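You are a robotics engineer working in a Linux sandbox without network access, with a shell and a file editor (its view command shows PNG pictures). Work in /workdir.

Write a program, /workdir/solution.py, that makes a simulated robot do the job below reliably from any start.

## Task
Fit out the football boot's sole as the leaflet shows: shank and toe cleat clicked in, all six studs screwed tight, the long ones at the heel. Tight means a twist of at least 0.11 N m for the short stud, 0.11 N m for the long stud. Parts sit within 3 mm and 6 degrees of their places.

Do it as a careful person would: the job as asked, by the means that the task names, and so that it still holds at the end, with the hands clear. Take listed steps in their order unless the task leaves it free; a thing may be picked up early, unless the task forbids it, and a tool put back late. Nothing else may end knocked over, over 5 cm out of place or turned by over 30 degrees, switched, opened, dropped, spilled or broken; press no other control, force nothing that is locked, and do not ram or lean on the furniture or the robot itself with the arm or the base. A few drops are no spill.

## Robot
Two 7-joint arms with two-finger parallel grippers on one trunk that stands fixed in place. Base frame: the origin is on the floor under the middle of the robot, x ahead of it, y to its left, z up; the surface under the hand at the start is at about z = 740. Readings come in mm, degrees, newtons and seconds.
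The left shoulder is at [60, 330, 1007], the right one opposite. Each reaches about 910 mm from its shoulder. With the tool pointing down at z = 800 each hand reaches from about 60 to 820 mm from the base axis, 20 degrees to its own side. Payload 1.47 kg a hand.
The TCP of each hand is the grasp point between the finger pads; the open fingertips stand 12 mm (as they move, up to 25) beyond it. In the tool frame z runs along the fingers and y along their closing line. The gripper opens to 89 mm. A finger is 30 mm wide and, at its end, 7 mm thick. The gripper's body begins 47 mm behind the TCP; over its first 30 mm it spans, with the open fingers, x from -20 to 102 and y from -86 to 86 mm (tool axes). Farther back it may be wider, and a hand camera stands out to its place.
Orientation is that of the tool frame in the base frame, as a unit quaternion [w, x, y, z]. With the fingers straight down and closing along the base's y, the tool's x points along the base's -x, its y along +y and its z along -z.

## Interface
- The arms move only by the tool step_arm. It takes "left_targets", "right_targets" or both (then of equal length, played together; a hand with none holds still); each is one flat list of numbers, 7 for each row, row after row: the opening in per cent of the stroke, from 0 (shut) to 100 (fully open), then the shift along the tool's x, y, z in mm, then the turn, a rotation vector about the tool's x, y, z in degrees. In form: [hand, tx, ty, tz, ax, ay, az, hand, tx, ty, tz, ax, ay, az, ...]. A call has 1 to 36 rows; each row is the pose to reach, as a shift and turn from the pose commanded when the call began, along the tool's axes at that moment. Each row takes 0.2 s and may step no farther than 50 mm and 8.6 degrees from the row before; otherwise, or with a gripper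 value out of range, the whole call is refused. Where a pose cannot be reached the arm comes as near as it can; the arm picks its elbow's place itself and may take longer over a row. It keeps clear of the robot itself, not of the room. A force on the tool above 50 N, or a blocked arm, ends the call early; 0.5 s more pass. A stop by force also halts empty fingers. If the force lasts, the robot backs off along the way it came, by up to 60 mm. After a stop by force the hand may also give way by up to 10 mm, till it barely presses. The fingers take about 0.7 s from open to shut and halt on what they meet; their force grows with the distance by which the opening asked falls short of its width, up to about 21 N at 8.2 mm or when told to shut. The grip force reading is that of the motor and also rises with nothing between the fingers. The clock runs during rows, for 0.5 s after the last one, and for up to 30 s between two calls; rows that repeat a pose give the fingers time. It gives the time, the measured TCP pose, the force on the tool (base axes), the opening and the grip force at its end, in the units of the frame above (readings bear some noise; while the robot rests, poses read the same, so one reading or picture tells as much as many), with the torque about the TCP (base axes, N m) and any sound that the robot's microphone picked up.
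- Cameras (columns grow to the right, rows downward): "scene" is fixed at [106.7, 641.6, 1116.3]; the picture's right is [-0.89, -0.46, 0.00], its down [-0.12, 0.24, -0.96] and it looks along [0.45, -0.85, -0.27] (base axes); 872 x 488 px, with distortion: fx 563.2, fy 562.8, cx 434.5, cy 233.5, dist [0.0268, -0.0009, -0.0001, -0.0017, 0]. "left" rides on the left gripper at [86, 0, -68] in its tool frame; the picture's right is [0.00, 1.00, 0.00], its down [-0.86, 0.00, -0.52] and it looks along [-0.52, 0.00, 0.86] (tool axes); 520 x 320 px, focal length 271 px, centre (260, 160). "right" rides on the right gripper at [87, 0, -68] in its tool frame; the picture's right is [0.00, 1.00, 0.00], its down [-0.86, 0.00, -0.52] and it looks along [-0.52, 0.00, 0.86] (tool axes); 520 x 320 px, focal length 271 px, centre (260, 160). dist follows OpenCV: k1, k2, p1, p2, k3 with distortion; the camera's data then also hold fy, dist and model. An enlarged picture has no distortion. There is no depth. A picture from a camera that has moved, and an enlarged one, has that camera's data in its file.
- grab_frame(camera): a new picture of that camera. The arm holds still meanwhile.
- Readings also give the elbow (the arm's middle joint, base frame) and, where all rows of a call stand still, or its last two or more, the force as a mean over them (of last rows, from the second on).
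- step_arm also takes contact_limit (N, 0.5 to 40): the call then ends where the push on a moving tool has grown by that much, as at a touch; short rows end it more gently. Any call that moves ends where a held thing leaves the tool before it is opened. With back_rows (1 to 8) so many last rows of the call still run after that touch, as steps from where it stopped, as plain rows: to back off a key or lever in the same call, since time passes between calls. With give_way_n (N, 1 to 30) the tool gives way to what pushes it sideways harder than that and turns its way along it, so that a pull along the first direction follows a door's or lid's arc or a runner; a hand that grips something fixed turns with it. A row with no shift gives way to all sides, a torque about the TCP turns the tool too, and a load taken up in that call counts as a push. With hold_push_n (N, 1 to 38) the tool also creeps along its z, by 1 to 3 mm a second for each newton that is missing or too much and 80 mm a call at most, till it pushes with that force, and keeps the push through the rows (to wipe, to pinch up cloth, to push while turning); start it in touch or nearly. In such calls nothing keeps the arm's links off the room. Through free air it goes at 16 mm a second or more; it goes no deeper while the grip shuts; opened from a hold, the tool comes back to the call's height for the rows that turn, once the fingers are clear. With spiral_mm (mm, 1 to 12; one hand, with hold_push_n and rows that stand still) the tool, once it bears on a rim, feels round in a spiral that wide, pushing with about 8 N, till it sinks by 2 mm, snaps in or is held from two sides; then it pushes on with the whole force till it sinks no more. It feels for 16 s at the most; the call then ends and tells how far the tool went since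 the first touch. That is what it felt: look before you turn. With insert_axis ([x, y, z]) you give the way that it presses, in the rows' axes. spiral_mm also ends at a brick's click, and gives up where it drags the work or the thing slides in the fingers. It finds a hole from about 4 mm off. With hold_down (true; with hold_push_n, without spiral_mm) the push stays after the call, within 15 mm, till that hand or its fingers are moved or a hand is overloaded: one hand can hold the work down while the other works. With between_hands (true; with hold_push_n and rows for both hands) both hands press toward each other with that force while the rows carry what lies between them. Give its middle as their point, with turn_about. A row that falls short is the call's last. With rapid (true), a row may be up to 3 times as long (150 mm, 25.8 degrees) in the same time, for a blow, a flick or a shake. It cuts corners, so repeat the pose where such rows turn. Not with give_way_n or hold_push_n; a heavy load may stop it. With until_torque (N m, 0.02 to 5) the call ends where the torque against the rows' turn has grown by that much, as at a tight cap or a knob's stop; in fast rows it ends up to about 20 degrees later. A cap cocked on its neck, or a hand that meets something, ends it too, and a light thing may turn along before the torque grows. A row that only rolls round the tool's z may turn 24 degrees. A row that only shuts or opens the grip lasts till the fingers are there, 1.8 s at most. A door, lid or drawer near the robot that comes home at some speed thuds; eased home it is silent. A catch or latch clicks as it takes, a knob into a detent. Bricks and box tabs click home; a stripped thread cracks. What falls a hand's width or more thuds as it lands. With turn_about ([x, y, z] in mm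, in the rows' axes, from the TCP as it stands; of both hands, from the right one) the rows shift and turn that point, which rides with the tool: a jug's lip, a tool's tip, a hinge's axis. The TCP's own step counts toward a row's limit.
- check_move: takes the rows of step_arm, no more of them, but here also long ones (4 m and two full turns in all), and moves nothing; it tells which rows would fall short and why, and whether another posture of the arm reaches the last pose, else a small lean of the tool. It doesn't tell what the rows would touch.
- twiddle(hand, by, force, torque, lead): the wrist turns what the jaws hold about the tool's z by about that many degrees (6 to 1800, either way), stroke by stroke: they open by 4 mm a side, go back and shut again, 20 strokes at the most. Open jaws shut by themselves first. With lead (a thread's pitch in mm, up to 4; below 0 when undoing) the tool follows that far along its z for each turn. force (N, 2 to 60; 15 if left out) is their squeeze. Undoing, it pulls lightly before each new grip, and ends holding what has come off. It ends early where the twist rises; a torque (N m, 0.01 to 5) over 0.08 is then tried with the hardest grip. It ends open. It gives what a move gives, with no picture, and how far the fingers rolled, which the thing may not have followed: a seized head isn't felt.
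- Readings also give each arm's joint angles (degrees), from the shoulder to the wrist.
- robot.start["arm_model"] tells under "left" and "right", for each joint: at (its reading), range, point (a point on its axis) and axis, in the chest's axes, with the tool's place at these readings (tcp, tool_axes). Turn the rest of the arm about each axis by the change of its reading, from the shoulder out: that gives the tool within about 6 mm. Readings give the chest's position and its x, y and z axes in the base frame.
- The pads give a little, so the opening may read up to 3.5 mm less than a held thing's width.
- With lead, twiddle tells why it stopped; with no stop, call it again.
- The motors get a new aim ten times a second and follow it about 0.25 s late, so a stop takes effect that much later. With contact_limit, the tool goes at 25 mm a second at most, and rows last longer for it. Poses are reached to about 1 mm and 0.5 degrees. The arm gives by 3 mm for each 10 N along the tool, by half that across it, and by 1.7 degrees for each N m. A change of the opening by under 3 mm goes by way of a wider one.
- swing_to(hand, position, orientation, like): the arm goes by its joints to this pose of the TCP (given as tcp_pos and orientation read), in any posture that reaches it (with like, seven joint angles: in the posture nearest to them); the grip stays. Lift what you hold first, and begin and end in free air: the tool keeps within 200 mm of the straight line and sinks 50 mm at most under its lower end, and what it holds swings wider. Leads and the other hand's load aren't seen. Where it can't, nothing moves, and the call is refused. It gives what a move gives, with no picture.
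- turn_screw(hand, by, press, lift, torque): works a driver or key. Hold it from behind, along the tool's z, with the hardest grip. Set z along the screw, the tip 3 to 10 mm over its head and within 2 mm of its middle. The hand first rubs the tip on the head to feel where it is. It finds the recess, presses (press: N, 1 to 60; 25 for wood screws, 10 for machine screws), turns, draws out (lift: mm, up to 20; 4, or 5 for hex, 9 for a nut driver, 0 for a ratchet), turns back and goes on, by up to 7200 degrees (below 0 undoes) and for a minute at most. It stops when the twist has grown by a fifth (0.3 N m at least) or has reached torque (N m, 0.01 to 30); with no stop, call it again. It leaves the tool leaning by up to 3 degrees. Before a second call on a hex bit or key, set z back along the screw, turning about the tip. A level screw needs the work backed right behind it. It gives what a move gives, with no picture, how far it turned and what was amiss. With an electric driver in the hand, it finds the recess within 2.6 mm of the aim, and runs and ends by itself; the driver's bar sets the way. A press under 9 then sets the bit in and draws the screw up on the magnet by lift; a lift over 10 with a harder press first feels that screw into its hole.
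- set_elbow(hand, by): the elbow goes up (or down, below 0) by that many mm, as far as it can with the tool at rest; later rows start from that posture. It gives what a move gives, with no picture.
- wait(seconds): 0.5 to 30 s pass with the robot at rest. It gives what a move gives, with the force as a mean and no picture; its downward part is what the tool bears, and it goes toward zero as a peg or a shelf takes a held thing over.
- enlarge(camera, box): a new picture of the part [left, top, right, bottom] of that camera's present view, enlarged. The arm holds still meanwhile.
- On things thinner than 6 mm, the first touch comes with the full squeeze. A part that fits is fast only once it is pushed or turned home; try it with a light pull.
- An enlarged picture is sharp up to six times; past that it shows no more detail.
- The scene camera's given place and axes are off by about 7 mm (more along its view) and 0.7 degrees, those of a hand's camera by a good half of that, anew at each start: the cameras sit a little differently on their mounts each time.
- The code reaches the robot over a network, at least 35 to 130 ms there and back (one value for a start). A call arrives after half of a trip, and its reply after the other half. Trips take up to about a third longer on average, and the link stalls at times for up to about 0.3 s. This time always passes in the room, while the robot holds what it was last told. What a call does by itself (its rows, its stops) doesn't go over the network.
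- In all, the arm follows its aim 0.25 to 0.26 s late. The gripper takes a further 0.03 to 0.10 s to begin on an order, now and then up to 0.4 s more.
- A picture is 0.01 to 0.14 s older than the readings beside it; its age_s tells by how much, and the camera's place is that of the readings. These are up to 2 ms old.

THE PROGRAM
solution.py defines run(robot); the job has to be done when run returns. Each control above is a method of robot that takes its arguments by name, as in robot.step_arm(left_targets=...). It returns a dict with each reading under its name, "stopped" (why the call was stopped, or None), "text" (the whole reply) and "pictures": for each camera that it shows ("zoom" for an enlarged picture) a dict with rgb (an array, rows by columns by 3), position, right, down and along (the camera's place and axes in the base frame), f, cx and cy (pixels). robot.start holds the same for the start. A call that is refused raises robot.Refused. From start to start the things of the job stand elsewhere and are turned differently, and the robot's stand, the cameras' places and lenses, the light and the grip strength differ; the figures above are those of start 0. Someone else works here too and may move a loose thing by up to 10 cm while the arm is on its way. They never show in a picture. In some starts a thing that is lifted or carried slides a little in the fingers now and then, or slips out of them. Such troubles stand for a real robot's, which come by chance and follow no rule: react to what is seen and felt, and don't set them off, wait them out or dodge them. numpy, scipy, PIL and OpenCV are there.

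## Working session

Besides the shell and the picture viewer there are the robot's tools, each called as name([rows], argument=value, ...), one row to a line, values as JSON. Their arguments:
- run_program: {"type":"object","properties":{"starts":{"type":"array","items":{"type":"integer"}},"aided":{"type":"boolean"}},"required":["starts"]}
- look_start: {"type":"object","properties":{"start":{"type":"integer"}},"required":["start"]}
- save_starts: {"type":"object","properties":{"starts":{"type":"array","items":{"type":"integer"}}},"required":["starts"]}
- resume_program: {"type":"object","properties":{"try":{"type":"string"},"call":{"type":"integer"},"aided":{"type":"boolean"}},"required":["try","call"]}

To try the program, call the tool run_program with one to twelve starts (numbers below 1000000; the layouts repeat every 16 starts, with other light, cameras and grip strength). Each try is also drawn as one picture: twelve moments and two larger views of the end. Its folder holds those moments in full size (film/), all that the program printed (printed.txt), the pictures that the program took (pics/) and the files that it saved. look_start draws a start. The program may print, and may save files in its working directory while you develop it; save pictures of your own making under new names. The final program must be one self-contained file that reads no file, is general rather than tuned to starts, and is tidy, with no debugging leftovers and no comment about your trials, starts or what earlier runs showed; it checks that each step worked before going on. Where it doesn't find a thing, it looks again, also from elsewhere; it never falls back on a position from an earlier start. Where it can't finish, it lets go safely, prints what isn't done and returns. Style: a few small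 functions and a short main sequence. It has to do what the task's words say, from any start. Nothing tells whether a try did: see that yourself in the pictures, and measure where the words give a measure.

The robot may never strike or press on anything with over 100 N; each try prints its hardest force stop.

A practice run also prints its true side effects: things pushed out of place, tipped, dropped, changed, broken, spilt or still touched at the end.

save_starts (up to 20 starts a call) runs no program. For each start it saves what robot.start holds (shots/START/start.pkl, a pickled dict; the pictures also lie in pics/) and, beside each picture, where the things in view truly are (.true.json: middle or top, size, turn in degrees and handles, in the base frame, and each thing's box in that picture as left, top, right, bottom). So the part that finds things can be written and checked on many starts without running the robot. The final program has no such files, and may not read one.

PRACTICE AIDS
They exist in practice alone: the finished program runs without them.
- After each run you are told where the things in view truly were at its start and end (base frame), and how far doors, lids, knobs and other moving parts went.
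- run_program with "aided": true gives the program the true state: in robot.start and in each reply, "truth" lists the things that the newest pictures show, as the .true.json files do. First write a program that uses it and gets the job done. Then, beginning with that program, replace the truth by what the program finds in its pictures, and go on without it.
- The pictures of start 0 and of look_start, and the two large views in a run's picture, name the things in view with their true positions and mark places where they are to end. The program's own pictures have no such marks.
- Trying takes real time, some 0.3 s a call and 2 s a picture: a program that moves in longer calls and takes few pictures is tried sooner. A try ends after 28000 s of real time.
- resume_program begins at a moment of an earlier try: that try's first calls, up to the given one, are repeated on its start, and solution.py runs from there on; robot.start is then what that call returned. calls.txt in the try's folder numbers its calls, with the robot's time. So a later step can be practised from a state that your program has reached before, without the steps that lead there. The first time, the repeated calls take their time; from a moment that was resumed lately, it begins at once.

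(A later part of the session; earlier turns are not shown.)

run_program(starts=[129,131,140,142,125,126,136,138,139,143,148,150], aided=true)

```text
start 129: the program ran to its end; ended at 2174 s after 669 calls; force stops 0; side effects: none; picture: runs/024_start129/film.png
truly, at the start (base frame, mm): forefoot rail middle [326.0, 132.0, 744.0], turned -169.0 degrees; forefoot rail middle [290.0, 255.0, 744.0], turned -179.0 degrees; heel bridge middle [396.0, 296.0, 744.0], turned -124.0 degrees; arch shank middle [587.0, 207.0, 746.0], turned -2.0 degrees; toe cleat middle [565.0, 137.0, 747.0], turned -133.0 degrees; short stud middle [287.0, -102.0, 750.0], turned 133.0 degrees; short stud middle [324.0, -242.0, 750.0], turned -141.0 degrees; short stud middle [538.0, -112.0, 750.0], turned -160.0 degrees; short stud middle [439.0, -175.0, 760.0], turned -39.0 degrees; long stud middle [242.0, -115.0, 752.0], turned 154.0 degrees; long stud middle [565.0, -201.0, 752.0], turned 112.0 degrees
truly, at the end (base frame, mm): forefoot rail middle [468.0, 30.0, 877.0], turned 90.0 degrees; forefoot rail middle [419.0, 29.0, 877.0], turned 90.0 degrees; heel bridge middle [445.0, 137.0, 877.0], turned -180.0 degrees; arch shank middle [445.0, 92.0, 879.0], turned -90.0 degrees; toe cleat middle [441.0, -27.0, 880.0], turned -90.0 degrees; short stud middle [467.0, 53.0, 885.0], turned 134.0 degrees; short stud middle [467.0, 5.0, 885.0], turned 107.0 degrees; short stud middle [418.0, 5.0, 885.0], turned 104.0 degrees; short stud middle [418.0, 53.0, 885.0], turned -107.0 degrees; long stud middle [465.0, 136.0, 887.0], turned 41.0 degrees; long stud middle [424.0, 136.0, 887.0], turned 75.0 degrees; red scrap tray middle [475.0, 740.0, 760.0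], turned -90.0 degrees; new roughing drum middle [315.0, 780.0, 758.0], turned -90.0 degrees
Trying again: the short stud is not where it was expected.
Trying again: the long stud is not where it was expected.
Trying again: the fingers lost the long stud.

start 131: the program ran to its end; ended at 2888 s after 956 calls; force stops 0; side effects: none; picture: runs/024_start131/film.png
truly, at the start (base frame, mm): forefoot rail middle [487.0, 172.0, 744.0], turned -175.0 degrees; forefoot rail middle [566.0, 270.0, 744.0], turned 68.0 degrees; heel bridge middle [380.0, 201.0, 744.0], turned -104.0 degrees; arch shank middle [580.0, 179.0, 746.0], turned 77.0 degrees; toe cleat middle [603.0, 69.0, 747.0], turned 180.0 degrees; short stud middle [407.0, -133.0, 748.0], turned -31.0 degrees; short stud middle [410.0, -269.0, 750.0], turned 161.0 degrees; short stud middle [464.0, -130.0, 748.0], turned -2.0 degrees; short stud middle [566.0, -155.0, 750.0], turned 7.0 degrees; long stud middle [441.0, -225.0, 762.0], turned -22.0 degrees; long stud middle [646.0, -205.0, 752.0], turned -135.0 degrees
truly, at the end (base frame, mm): forefoot rail middle [468.0, -21.0, 877.0], turned -90.0 degrees; forefoot rail middle [518.0, -20.0, 877.0], turned -90.0 degrees; heel bridge middle [494.0, 86.0, 877.0], turned -180.0 degrees; arch shank middle [495.0, 42.0, 879.0], turned -90.0 degrees; toe cleat middle [491.0, -77.0, 880.0], turned -90.0 degrees; short stud middle [468.0, 3.0, 885.0], turned 71.0 degrees; short stud middle [518.0, -45.0, 885.0], turned 135.0 degrees; short stud middle [517.0, 3.0, 885.0], turned 129.0 degrees; short stud middle [469.0, -45.0, 885.0], turned -74.0 degrees; long stud middle [474.0, 86.0, 887.0], turned -104.0 degrees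; long stud middle [515.0, 86.0, 887.0], turned 164.0 degrees; red scrap tray middle [525.0, 690.0, 760.0], turned -90.0 degrees; new roughing drum middle [365.0, 730.0, 758.0], turned -90.0 degrees; spindle guard middle [508.0, 930.0, 847.0], turned -90.0 degrees
Trying again: the left arm was stopped: stopped in row 1 (left hand): the held thing left the tool; the commanded pose is now the measured one.
Trying again: the left arm was stopped: stopped in row 14 (left hand): the held thing left the tool; the commanded pose is now the measured one.
Trying again: the short stud is not where it was expected.
Trying again: the fingers met something over the short stud.
Trying again: the fingers met something over the short stud.
Trying again: the fingers met something over the short stud.
Trying again: the long stud is not where it was expected.

start 140: the program ran to its end; ended at 2158 s after 665 calls; force stops 0; side effects: none; picture: runs/024_start140/film.png
truly, at the start (base frame, mm): forefoot rail middle [347.0, 145.0, 744.0], turned -144.0 degrees; forefoot rail middle [585.0, 212.0, 744.0], turned -150.0 degrees; heel bridge middle [413.0, 229.0, 744.0], turned -113.0 degrees; arch shank middle [610.0, 307.0, 746.0], turned -166.0 degrees; toe cleat middle [666.0, 278.0, 747.0], turned 39.0 degrees; short stud middle [353.0, -10.0, 750.0], turned -120.0 degrees; short stud middle [411.0, -252.0, 750.0], turned -105.0 degrees; short stud middle [415.0, -46.0, 750.0], turned -8.0 degrees; short stud middle [489.0, -175.0, 760.0], turned -39.0 degrees; long stud middle [350.0, -169.0, 752.0], turned 76.0 degrees; long stud middle [529.0, -228.0, 749.0], turned -62.0 degrees
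truly, at the end (base frame, mm): forefoot rail middle [469.0, 29.0, 877.0], turned 90.0 degrees; forefoot rail middle [518.0, 29.0, 877.0], turned 90.0 degrees; heel bridge middle [495.0, 136.0, 877.0], turned 180.0 degrees; arch shank middle [495.0, 92.0, 879.0], turned 90.0 degrees; toe cleat middle [491.0, -27.0, 880.0], turned 90.0 degrees; short stud middle [517.0, 53.0, 885.0], turned 101.0 degrees; short stud middle [468.0, 5.0, 885.0], turned 167.0 degrees; short stud middle [468.0, 53.0, 885.0], turned 43.0 degrees; short stud middle [517.0, 5.0, 885.0], turned -135.0 degrees; long stud middle [515.0, 136.0, 887.0], turned -18.0 degrees; long stud middle [474.0, 136.0, 887.0], turned 77.0 degrees
Trying again: the forefoot rail did not come up.
Trying again: the short stud is not where it was expected.
Trying again: the long stud is not where it was expected.

start 142: the program ran to its end; ended at 2029 s after 609 calls; force stops 0; side effects: none; picture: runs/024_start142/film.png
truly, at the start (base frame, mm): forefoot rail middle [657.0, -140.0, 744.0], turned 97.0 degrees; forefoot rail middle [361.0, 36.0, 744.0], turned 17.0 degrees; heel bridge middle [588.0, 107.0, 744.0], turned -121.0 degrees; arch shank middle [656.0, 45.0, 746.0], turned 75.0 degrees; toe cleat middle [666.0, -18.0, 747.0], turned -111.0 degrees; short stud middle [461.0, -277.0, 750.0], turned -55.0 degrees; short stud middle [512.0, -416.0, 750.0], turned -111.0 degrees; short stud middle [683.0, -219.0, 750.0], turned -96.0 degrees; short stud middle [645.0, -232.0, 750.0], turned -89.0 degrees; long stud middle [344.0, -242.0, 752.0], turned 9.0 degrees; long stud middle [670.0, -399.0, 752.0], turned -40.0 degrees
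truly, at the end (base frame, mm): forefoot rail middle [568.0, -121.0, 877.0], turned 90.0 degrees; forefoot rail middle [518.0, -121.0, 877.0], turned 90.0 degrees; heel bridge middle [545.0, -14.0, 877.0], turned 180.0 degrees; arch shank middle [545.0, -58.0, 879.0], turned 90.0 degrees; toe cleat middle [541.0, -177.0, 880.0], turned -90.0 degrees; short stud middle [568.0, -145.0, 885.0], turned -165.0 degrees; short stud middle [568.0, -97.0, 885.0], turned -76.0 degrees; short stud middle [519.0, -97.0, 885.0], turned -163.0 degrees; short stud middle [519.0, -145.0, 885.0], turned 165.0 degrees; long stud middle [566.0, -14.0, 887.0], turned -16.0 degrees; long stud middle [525.0, -14.0, 887.0], turned -176.0 degrees; new roughing drum middle [415.0, 630.0, 758.0], turned -90.0 degrees; red scrap tray middle [575.0, 590.0, 760.0], turned -90.0 degrees; spindle guard middle [558.0, 830.0, 847.0], turned -90.0 degrees; brass brush middle [545.0, 830.0, 844.0], turned -90.0 degrees; worn roughing drum middle [545.0, 830.0, 800.0], turned -90.0 degrees
Trying again: the short stud is not where it was expected.
Trying again: the long stud is not where it was expected.

start 125: the program ran to its end; ended at 2690 s after 904 calls; force stops 0; side effects: none; picture: runs/024_start125/film.png
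truly, at the start (base frame, mm): forefoot rail middle [399.0, -41.0, 744.0], turned -103.0 degrees; forefoot rail middle [333.0, 176.0, 744.0], turned -58.0 degrees; heel bridge middle [419.0, 135.0, 744.0], turned -95.0 degrees; arch shank middle [709.0, 123.0, 746.0], turned 159.0 degrees; toe cleat middle [562.0, 185.0, 747.0], turned -106.0 degrees; short stud middle [354.0, -159.0, 750.0], turned 25.0 degrees; short stud middle [392.0, -286.0, 748.0], turned 175.0 degrees; short stud middle [589.0, -168.0, 750.0], turned 41.0 degrees; short stud middle [547.0, -198.0, 750.0], turned -172.0 degrees; long stud middle [339.0, -306.0, 752.0], turned 101.0 degrees; long stud middle [470.0, -382.0, 749.0], turned -20.0 degrees; leaflet middle [719.0, -162.0, 873.0], turned -89.0 degrees
truly, at the end (base frame, mm): forefoot rail middle [469.0, -70.0, 877.0], turned 90.0 degrees; forefoot rail middle [518.0, -71.0, 877.0], turned -90.0 degrees; heel bridge middle [495.0, 36.0, 877.0], turned 0.0 degrees; arch shank middle [495.0, -8.0, 879.0], turned 90.0 degrees; toe cleat middle [491.0, -127.0, 880.0], turned -90.0 degrees; short stud middle [518.0, -47.0, 885.0], turned 36.0 degrees; short stud middle [469.0, -47.0, 885.0], turned 39.0 degrees; short stud middle [469.0, -95.0, 885.0], turned 48.0 degrees; short stud middle [518.0, -95.0, 885.0], turned 167.0 degrees; long stud middle [515.0, 36.0, 887.0], turned 17.0 degrees; long stud middle [474.0, 36.0, 887.0], turned 74.0 degrees; red scrap tray middle [525.0, 640.0, 760.0], turned -90.0 degrees; new roughing drum middle [365.0, 680.0, 758.0], turned -90.0 degrees; spindle guard middle [508.0, 880.0, 847.0], turned -90.0 degrees; brass brush middle [495.0, 880.0, 844.0], turned -90.0 degrees; worn roughing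 drum middle [495.0, 880.0, 800.0], turned -90.0 degrees
Trying again: the shank did not go in.
Trying again: the short stud is not where it was expected.
Trying again: the left arm was stopped: stopped in row 1 (left hand): the held thing left the tool; the commanded pose is now the measured one.
Trying again: the long stud is not where it was expected.

start 126: the program ran to its end; ended at 2134 s after 654 calls; force stops 0; side effects: none; picture: runs/024_start126/film.png
truly, at the start (base frame, mm): forefoot rail middle [657.0, -140.0, 744.0], turned 97.0 degrees; forefoot rail middle [361.0, 36.0, 744.0], turned 17.0 degrees; heel bridge middle [588.0, 107.0, 744.0], turned -121.0 degrees; arch shank middle [656.0, 45.0, 746.0], turned 75.0 degrees; toe cleat middle [666.0, -18.0, 747.0], turned -111.0 degrees; short stud middle [461.0, -277.0, 750.0], turned -55.0 degrees; short stud middle [512.0, -416.0, 750.0], turned -111.0 degrees; short stud middle [683.0, -219.0, 750.0], turned -96.0 degrees; short stud middle [645.0, -232.0, 750.0], turned -89.0 degrees; long stud middle [344.0, -242.0, 752.0], turned 9.0 degrees; long stud middle [670.0, -399.0, 752.0], turned -40.0 degrees
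truly, at the end (base frame, mm): forefoot rail middle [567.0, -121.0, 877.0], turned 90.0 degrees; forefoot rail middle [519.0, -120.0, 877.0], turned 90.0 degrees; heel bridge middle [545.0, -14.0, 877.0], turned -180.0 degrees; arch shank middle [545.0, -58.0, 879.0], turned 90.0 degrees; toe cleat middle [541.0, -177.0, 880.0], turned -91.0 degrees; short stud middle [568.0, -145.0, 885.0], turned -164.0 degrees; short stud middle [568.0, -97.0, 885.0], turned -76.0 degrees; short stud middle [519.0, -97.0, 885.0], turned -14.0 degrees; short stud middle [519.0, -145.0, 885.0], turned 164.0 degrees; long stud middle [566.0, -14.0, 887.0], turned 108.0 degrees; long stud middle [525.0, -14.0, 887.0], turned -135.0 degrees; new roughing drum middle [415.0, 630.0, 758.0], turned -90.0 degrees; red scrap tray middle [575.0, 590.0, 760.0], turned -90.0 degrees; spindle guard middle [558.0, 830.0, 847.0], turned -90.0 degrees; brass brush middle [545.0, 830.0, 844.0], turned -90.0 degrees; worn roughing drum middle [545.0, 830.0, 800.0], turned -90.0 degrees
Trying again: the short stud is not where it was expected.
Trying again: the long stud is not where it was expected.

start 136: the program ran to its end; ended at 1919 s after 570 calls; force stops 0; side effects: none; picture: runs/024_start136/film.png
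truly, at the start (base frame, mm): forefoot rail middle [557.0, 97.0, 744.0], turned 155.0 degrees; forefoot rail middle [343.0, 40.0, 744.0], turned -129.0 degrees; heel bridge middle [431.0, 303.0, 744.0], turned -70.0 degrees; arch shank middle [552.0, 396.0, 746.0], turned 6.0 degrees; toe cleat middle [536.0, 308.0, 747.0], turned 7.0 degrees; short stud middle [361.0, -115.0, 750.0], turned -141.0 degrees; short stud middle [253.0, -187.0, 750.0], turned 50.0 degrees; short stud middle [537.0, 43.0, 750.0], turned -12.0 degrees; short stud middle [582.0, -111.0, 750.0], turned -74.0 degrees; long stud middle [255.0, -118.0, 752.0], turned -48.0 degrees; long stud middle [597.0, -221.0, 752.0], turned -162.0 degrees; leaflet middle [730.0, 21.0, 873.0], turned -90.0 degrees
truly, at the end (base frame, mm): forefoot rail middle [467.0, 29.0, 877.0], turned 90.0 degrees; forefoot rail middle [419.0, 29.0, 877.0], turned -90.0 degrees; heel bridge middle [445.0, 136.0, 877.0], turned 0.0 degrees; arch shank middle [445.0, 92.0, 879.0], turned -90.0 degrees; toe cleat middle [441.0, -27.0, 880.0], turned 90.0 degrees; short stud middle [418.0, 53.0, 885.0], turned 101.0 degrees; short stud middle [467.0, 5.0, 885.0], turned -74.0 degrees; short stud middle [467.0, 53.0, 885.0], turned -105.0 degrees; short stud middle [418.0, 5.0, 885.0], turned 166.0 degrees; long stud middle [465.0, 136.0, 887.0], turned 103.0 degrees; long stud middle [424.0, 136.0, 887.0], turned -165.0 degrees; red scrap tray middle [475.0, 740.0, 760.0], turned -90.0 degrees
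Trying again: the short stud is not where it was expected.
Trying again: the long stud is not where it was expected.

start 138: the program ran to its end; ended at 2206 s after 689 calls; force stops 0; side effects: none; picture: runs/024_start138/film.png
truly, at the start (base frame, mm): forefoot rail middle [562.0, 124.0, 744.0], turned 9.0 degrees; forefoot rail middle [367.0, 381.0, 744.0], turned -150.0 degrees; heel bridge middle [340.0, 221.0, 744.0], turned -90.0 degrees; arch shank middle [683.0, 339.0, 746.0], turned 171.0 degrees; toe cleat middle [551.0, 307.0, 747.0], turned -103.0 degrees; short stud middle [292.0, 32.0, 750.0], turned -95.0 degrees; short stud middle [418.0, -266.0, 750.0], turned 109.0 degrees; short stud middle [557.0, -110.0, 750.0], turned 140.0 degrees; short stud middle [554.0, -44.0, 750.0], turned 96.0 degrees; long stud middle [256.0, -154.0, 752.0], turned 99.0 degrees; long stud middle [628.0, -108.0, 752.0], turned 9.0 degrees
truly, at the end (base frame, mm): forefoot rail middle [468.0, 29.0, 877.0], turned -90.0 degrees; forefoot rail middle [418.0, 29.0, 877.0], turned 90.0 degrees; heel bridge middle [444.0, 136.0, 877.0], turned 0.0 degrees; arch shank middle [445.0, 92.0, 879.0], turned 90.0 degrees; toe cleat middle [441.0, -27.0, 880.0], turned -90.0 degrees; short stud middle [418.0, 53.0, 885.0], turned -111.0 degrees; short stud middle [467.0, 53.0, 885.0], turned -77.0 degrees; short stud middle [418.0, 5.0, 885.0], turned 45.0 degrees; short stud middle [467.0, 5.0, 885.0], turned -14.0 degrees; long stud middle [424.0, 136.0, 887.0], turned 45.0 degrees; long stud middle [465.0, 136.0, 887.0], turned 162.0 degrees; red scrap tray middle [475.0, 740.0, 760.0], turned -90.0 degrees; new roughing drum middle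 [315.0, 780.0, 758.0], turned -90.0 degrees
Trying again: the heel bridge is not where it was expected.
Trying again: the long stud is not where it was expected.

start 139: the program ran to its end; ended at 2220 s after 664 calls; force stops 0; side effects: none; picture: runs/024_start139/film.png
truly, at the start (base frame, mm): forefoot rail middle [472.0, 196.0, 744.0], turned -39.0 degrees; forefoot rail middle [716.0, 9.0, 744.0], turned 178.0 degrees; heel bridge middle [549.0, 265.0, 744.0], turned -85.0 degrees; arch shank middle [661.0, 194.0, 746.0], turned 109.0 degrees; toe cleat middle [696.0, 131.0, 747.0], turned -146.0 degrees; short stud middle [449.0, -60.0, 750.0], turned -39.0 degrees; short stud middle [541.0, -271.0, 760.0], turned -73.0 degrees; short stud middle [657.0, -128.0, 750.0], turned -92.0 degrees; short stud middle [703.0, -123.0, 750.0], turned 53.0 degrees; long stud middle [541.0, -225.0, 762.0], turned -22.0 degrees; long stud middle [706.0, -270.0, 752.0], turned 55.0 degrees
truly, at the end (base frame, mm): forefoot rail middle [618.0, -21.0, 877.0], turned -91.0 degrees; forefoot rail middle [568.0, -20.0, 877.0], turned 90.0 degrees; heel bridge middle [595.0, 86.0, 877.0], turned 0.0 degrees; arch shank middle [595.0, 42.0, 879.0], turned 90.0 degrees; toe cleat middle [591.0, -77.0, 880.0], turned -90.0 degrees; short stud middle [617.0, 3.0, 885.0], turned -48.0 degrees; short stud middle [618.0, -45.0, 885.0], turned 169.0 degrees; short stud middle [568.0, 3.0, 885.0], turned -136.0 degrees; short stud middle [569.0, -45.0, 885.0], turned -76.0 degrees; long stud middle [574.0, 86.0, 887.0], turned -135.0 degrees; long stud middle [615.0, 86.0, 887.0], turned -168.0 degrees; new roughing drum middle [465.0, 730.0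, 758.0], turned -90.0 degrees; red scrap tray middle [625.0, 690.0, 760.0], turned -90.0 degrees
Trying again: the short stud is not where it was expected.
Trying again: the long stud is not where it was expected.

start 143: the program ran to its end; ended at 2241 s after 703 calls; force stops 0; side effects: none; picture: runs/024_start143/film.png
truly, at the start (base frame, mm): forefoot rail middle [364.0, 242.0, 744.0], turned 170.0 degrees; forefoot rail middle [306.0, 41.0, 744.0], turned -25.0 degrees; heel bridge middle [535.0, 178.0, 744.0], turned -62.0 degrees; arch shank middle [581.0, 322.0, 746.0], turned 115.0 degrees; toe cleat middle [600.0, 3.0, 747.0], turned -20.0 degrees; short stud middle [355.0, -238.0, 750.0], turned -149.0 degrees; short stud middle [309.0, -257.0, 750.0], turned -128.0 degrees; short stud middle [440.0, -182.0, 748.0], turned -7.0 degrees; short stud middle [543.0, -138.0, 750.0], turned 109.0 degrees; long stud middle [243.0, -287.0, 752.0], turned -83.0 degrees; long stud middle [439.0, -321.0, 762.0], turned -5.0 degrees
truly, at the end (base frame, mm): forefoot rail middle [419.0, -71.0, 877.0], turned 90.0 degrees; forefoot rail middle [468.0, -71.0, 877.0], turned -90.0 degrees; heel bridge middle [445.0, 36.0, 877.0], turned 0.0 degrees; arch shank middle [445.0, -8.0, 880.0], turned 89.0 degrees; toe cleat middle [441.0, -127.0, 880.0], turned -90.0 degrees; short stud middle [468.0, -95.0, 885.0], turned 133.0 degrees; short stud middle [419.0, -95.0, 885.0], turned 165.0 degrees; short stud middle [468.0, -47.0, 885.0], turned 76.0 degrees; short stud middle [419.0, -47.0, 885.0], turned -103.0 degrees; long stud middle [465.0, 36.0, 887.0], turned 105.0 degrees; long stud middle [424.0, 36.0, 887.0], turned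 -45.0 degrees; red scrap tray middle [475.0, 640.0, 760.0], turned -90.0 degrees; new roughing drum middle [315.0, 680.0, 758.0], turned -90.0 degrees; spindle guard middle [458.0, 880.0, 847.0], turned -90.0 degrees; brass brush middle [445.0, 880.0, 844.0], turned -90.0 degrees; worn roughing drum middle [445.0, 880.0, 800.0], turned -90.0 degrees
Trying again: the short stud is not where it was expected.
Trying again: the short stud has moved too far in the fingers.
Trying again: the long stud is not where it was expected.

start 148: the program ran to its end; ended at 1622 s after 586 calls; force stops 0; side effects: none; picture: runs/024_start148/film.png
truly, at the start (base frame, mm): forefoot rail middle [337.0, -49.0, 744.0], turned 136.0 degrees; forefoot rail middle [343.0, 124.0, 744.0], turned 64.0 degrees; heel bridge middle [545.0, 152.0, 744.0], turned -98.0 degrees; arch shank middle [612.0, 301.0, 746.0], turned -162.0 degrees; toe cleat middle [548.0, 90.0, 747.0], turned -124.0 degrees; short stud middle [338.0, -119.0, 750.0], turned 107.0 degrees; short stud middle [392.0, -393.0, 750.0], turned -8.0 degrees; short stud middle [491.0, -216.0, 748.0], turned 102.0 degrees; short stud middle [548.0, -286.0, 750.0], turned -157.0 degrees; long stud middle [402.0, -329.0, 749.0], turned 43.0 degrees; long stud middle [489.0, -371.0, 762.0], turned -5.0 degrees; leaflet middle [799.0, -98.0, 873.0], turned -88.0 degrees
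truly, at the end (base frame, mm): forefoot rail middle [518.0, -121.0, 877.0], turned -90.0 degrees; forefoot rail middle [469.0, -121.0, 877.0], turned 90.0 degrees; heel bridge middle [495.0, -14.0, 877.0], turned 0.0 degrees; arch shank middle [495.0, -58.0, 879.0], turned 90.0 degrees; toe cleat middle [491.0, -177.0, 880.0], turned -90.0 degrees; short stud middle [469.0, -97.0, 885.0], turned -77.0 degrees; short stud middle [518.0, -145.0, 885.0], turned -76.0 degrees; short stud middle [469.0, -145.0, 885.0], turned 105.0 degrees; long stud middle [402.0, -329.0, 749.0], turned 43.0 degrees; long stud middle [489.0, -371.0, 762.0], turned -5.0 degrees; red scrap tray middle [525.0, 590.0, 760.0], turned -90.0 degrees; new roughing drum middle [365.0, 630.0, 758.0], turned -90.0 degrees; spindle guard middle [508.0, 830.0, 847.0], turned -90.0 degrees
Trying again: the short stud is not where it was expected.
Trying again: the right arm was stopped: stopped in row 17 (right hand): the held thing left the tool; the commanded pose is now the measured one.
Stopped, as no short stud was found. Not done: short stud, long stud, long stud.

start 150: the program ran to its end; ended at 2095 s after 637 calls; force stops 0; side effects: none; picture: runs/024_start150/film.png
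truly, at the start (base frame, mm): forefoot rail middle [553.0, 146.0, 744.0], turned 153.0 degrees; forefoot rail middle [348.0, 275.0, 744.0], turned 49.0 degrees; heel bridge middle [417.0, 247.0, 744.0], turned -73.0 degrees; arch shank middle [601.0, 418.0, 746.0], turned -59.0 degrees; toe cleat middle [572.0, 326.0, 747.0], turned 154.0 degrees; short stud middle [291.0, 29.0, 750.0], turned -3.0 degrees; short stud middle [391.0, -221.0, 760.0], turned -73.0 degrees; short stud middle [353.0, 13.0, 750.0], turned 127.0 degrees; short stud middle [439.0, -175.0, 760.0], turned -39.0 degrees; long stud middle [281.0, -34.0, 752.0], turned -66.0 degrees; long stud middle [527.0, -227.0, 752.0], turned 62.0 degrees
truly, at the end (base frame, mm): forefoot rail middle [467.0, 29.0, 877.0], turned 90.0 degrees; forefoot rail middle [419.0, 29.0, 877.0], turned -90.0 degrees; heel bridge middle [446.0, 136.0, 877.0], turned 0.0 degrees; arch shank middle [445.0, 92.0, 879.0], turned -90.0 degrees; toe cleat middle [441.0, -27.0, 880.0], turned 90.0 degrees; short stud middle [467.0, 53.0, 885.0], turned -36.0 degrees; short stud middle [467.0, 5.0, 885.0], turned 166.0 degrees; short stud middle [418.0, 53.0, 885.0], turned 165.0 degrees; short stud middle [418.0, 5.0, 885.0], turned -136.0 degrees; long stud middle [465.0, 136.0, 887.0], turned 164.0 degrees; long stud middle [424.0, 136.0, 887.0], turned 15.0 degrees
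Trying again: the forefoot rail did not come up.
Trying again: the short stud is not where it was expected.
Trying again: the long stud is not where it was expected.
```

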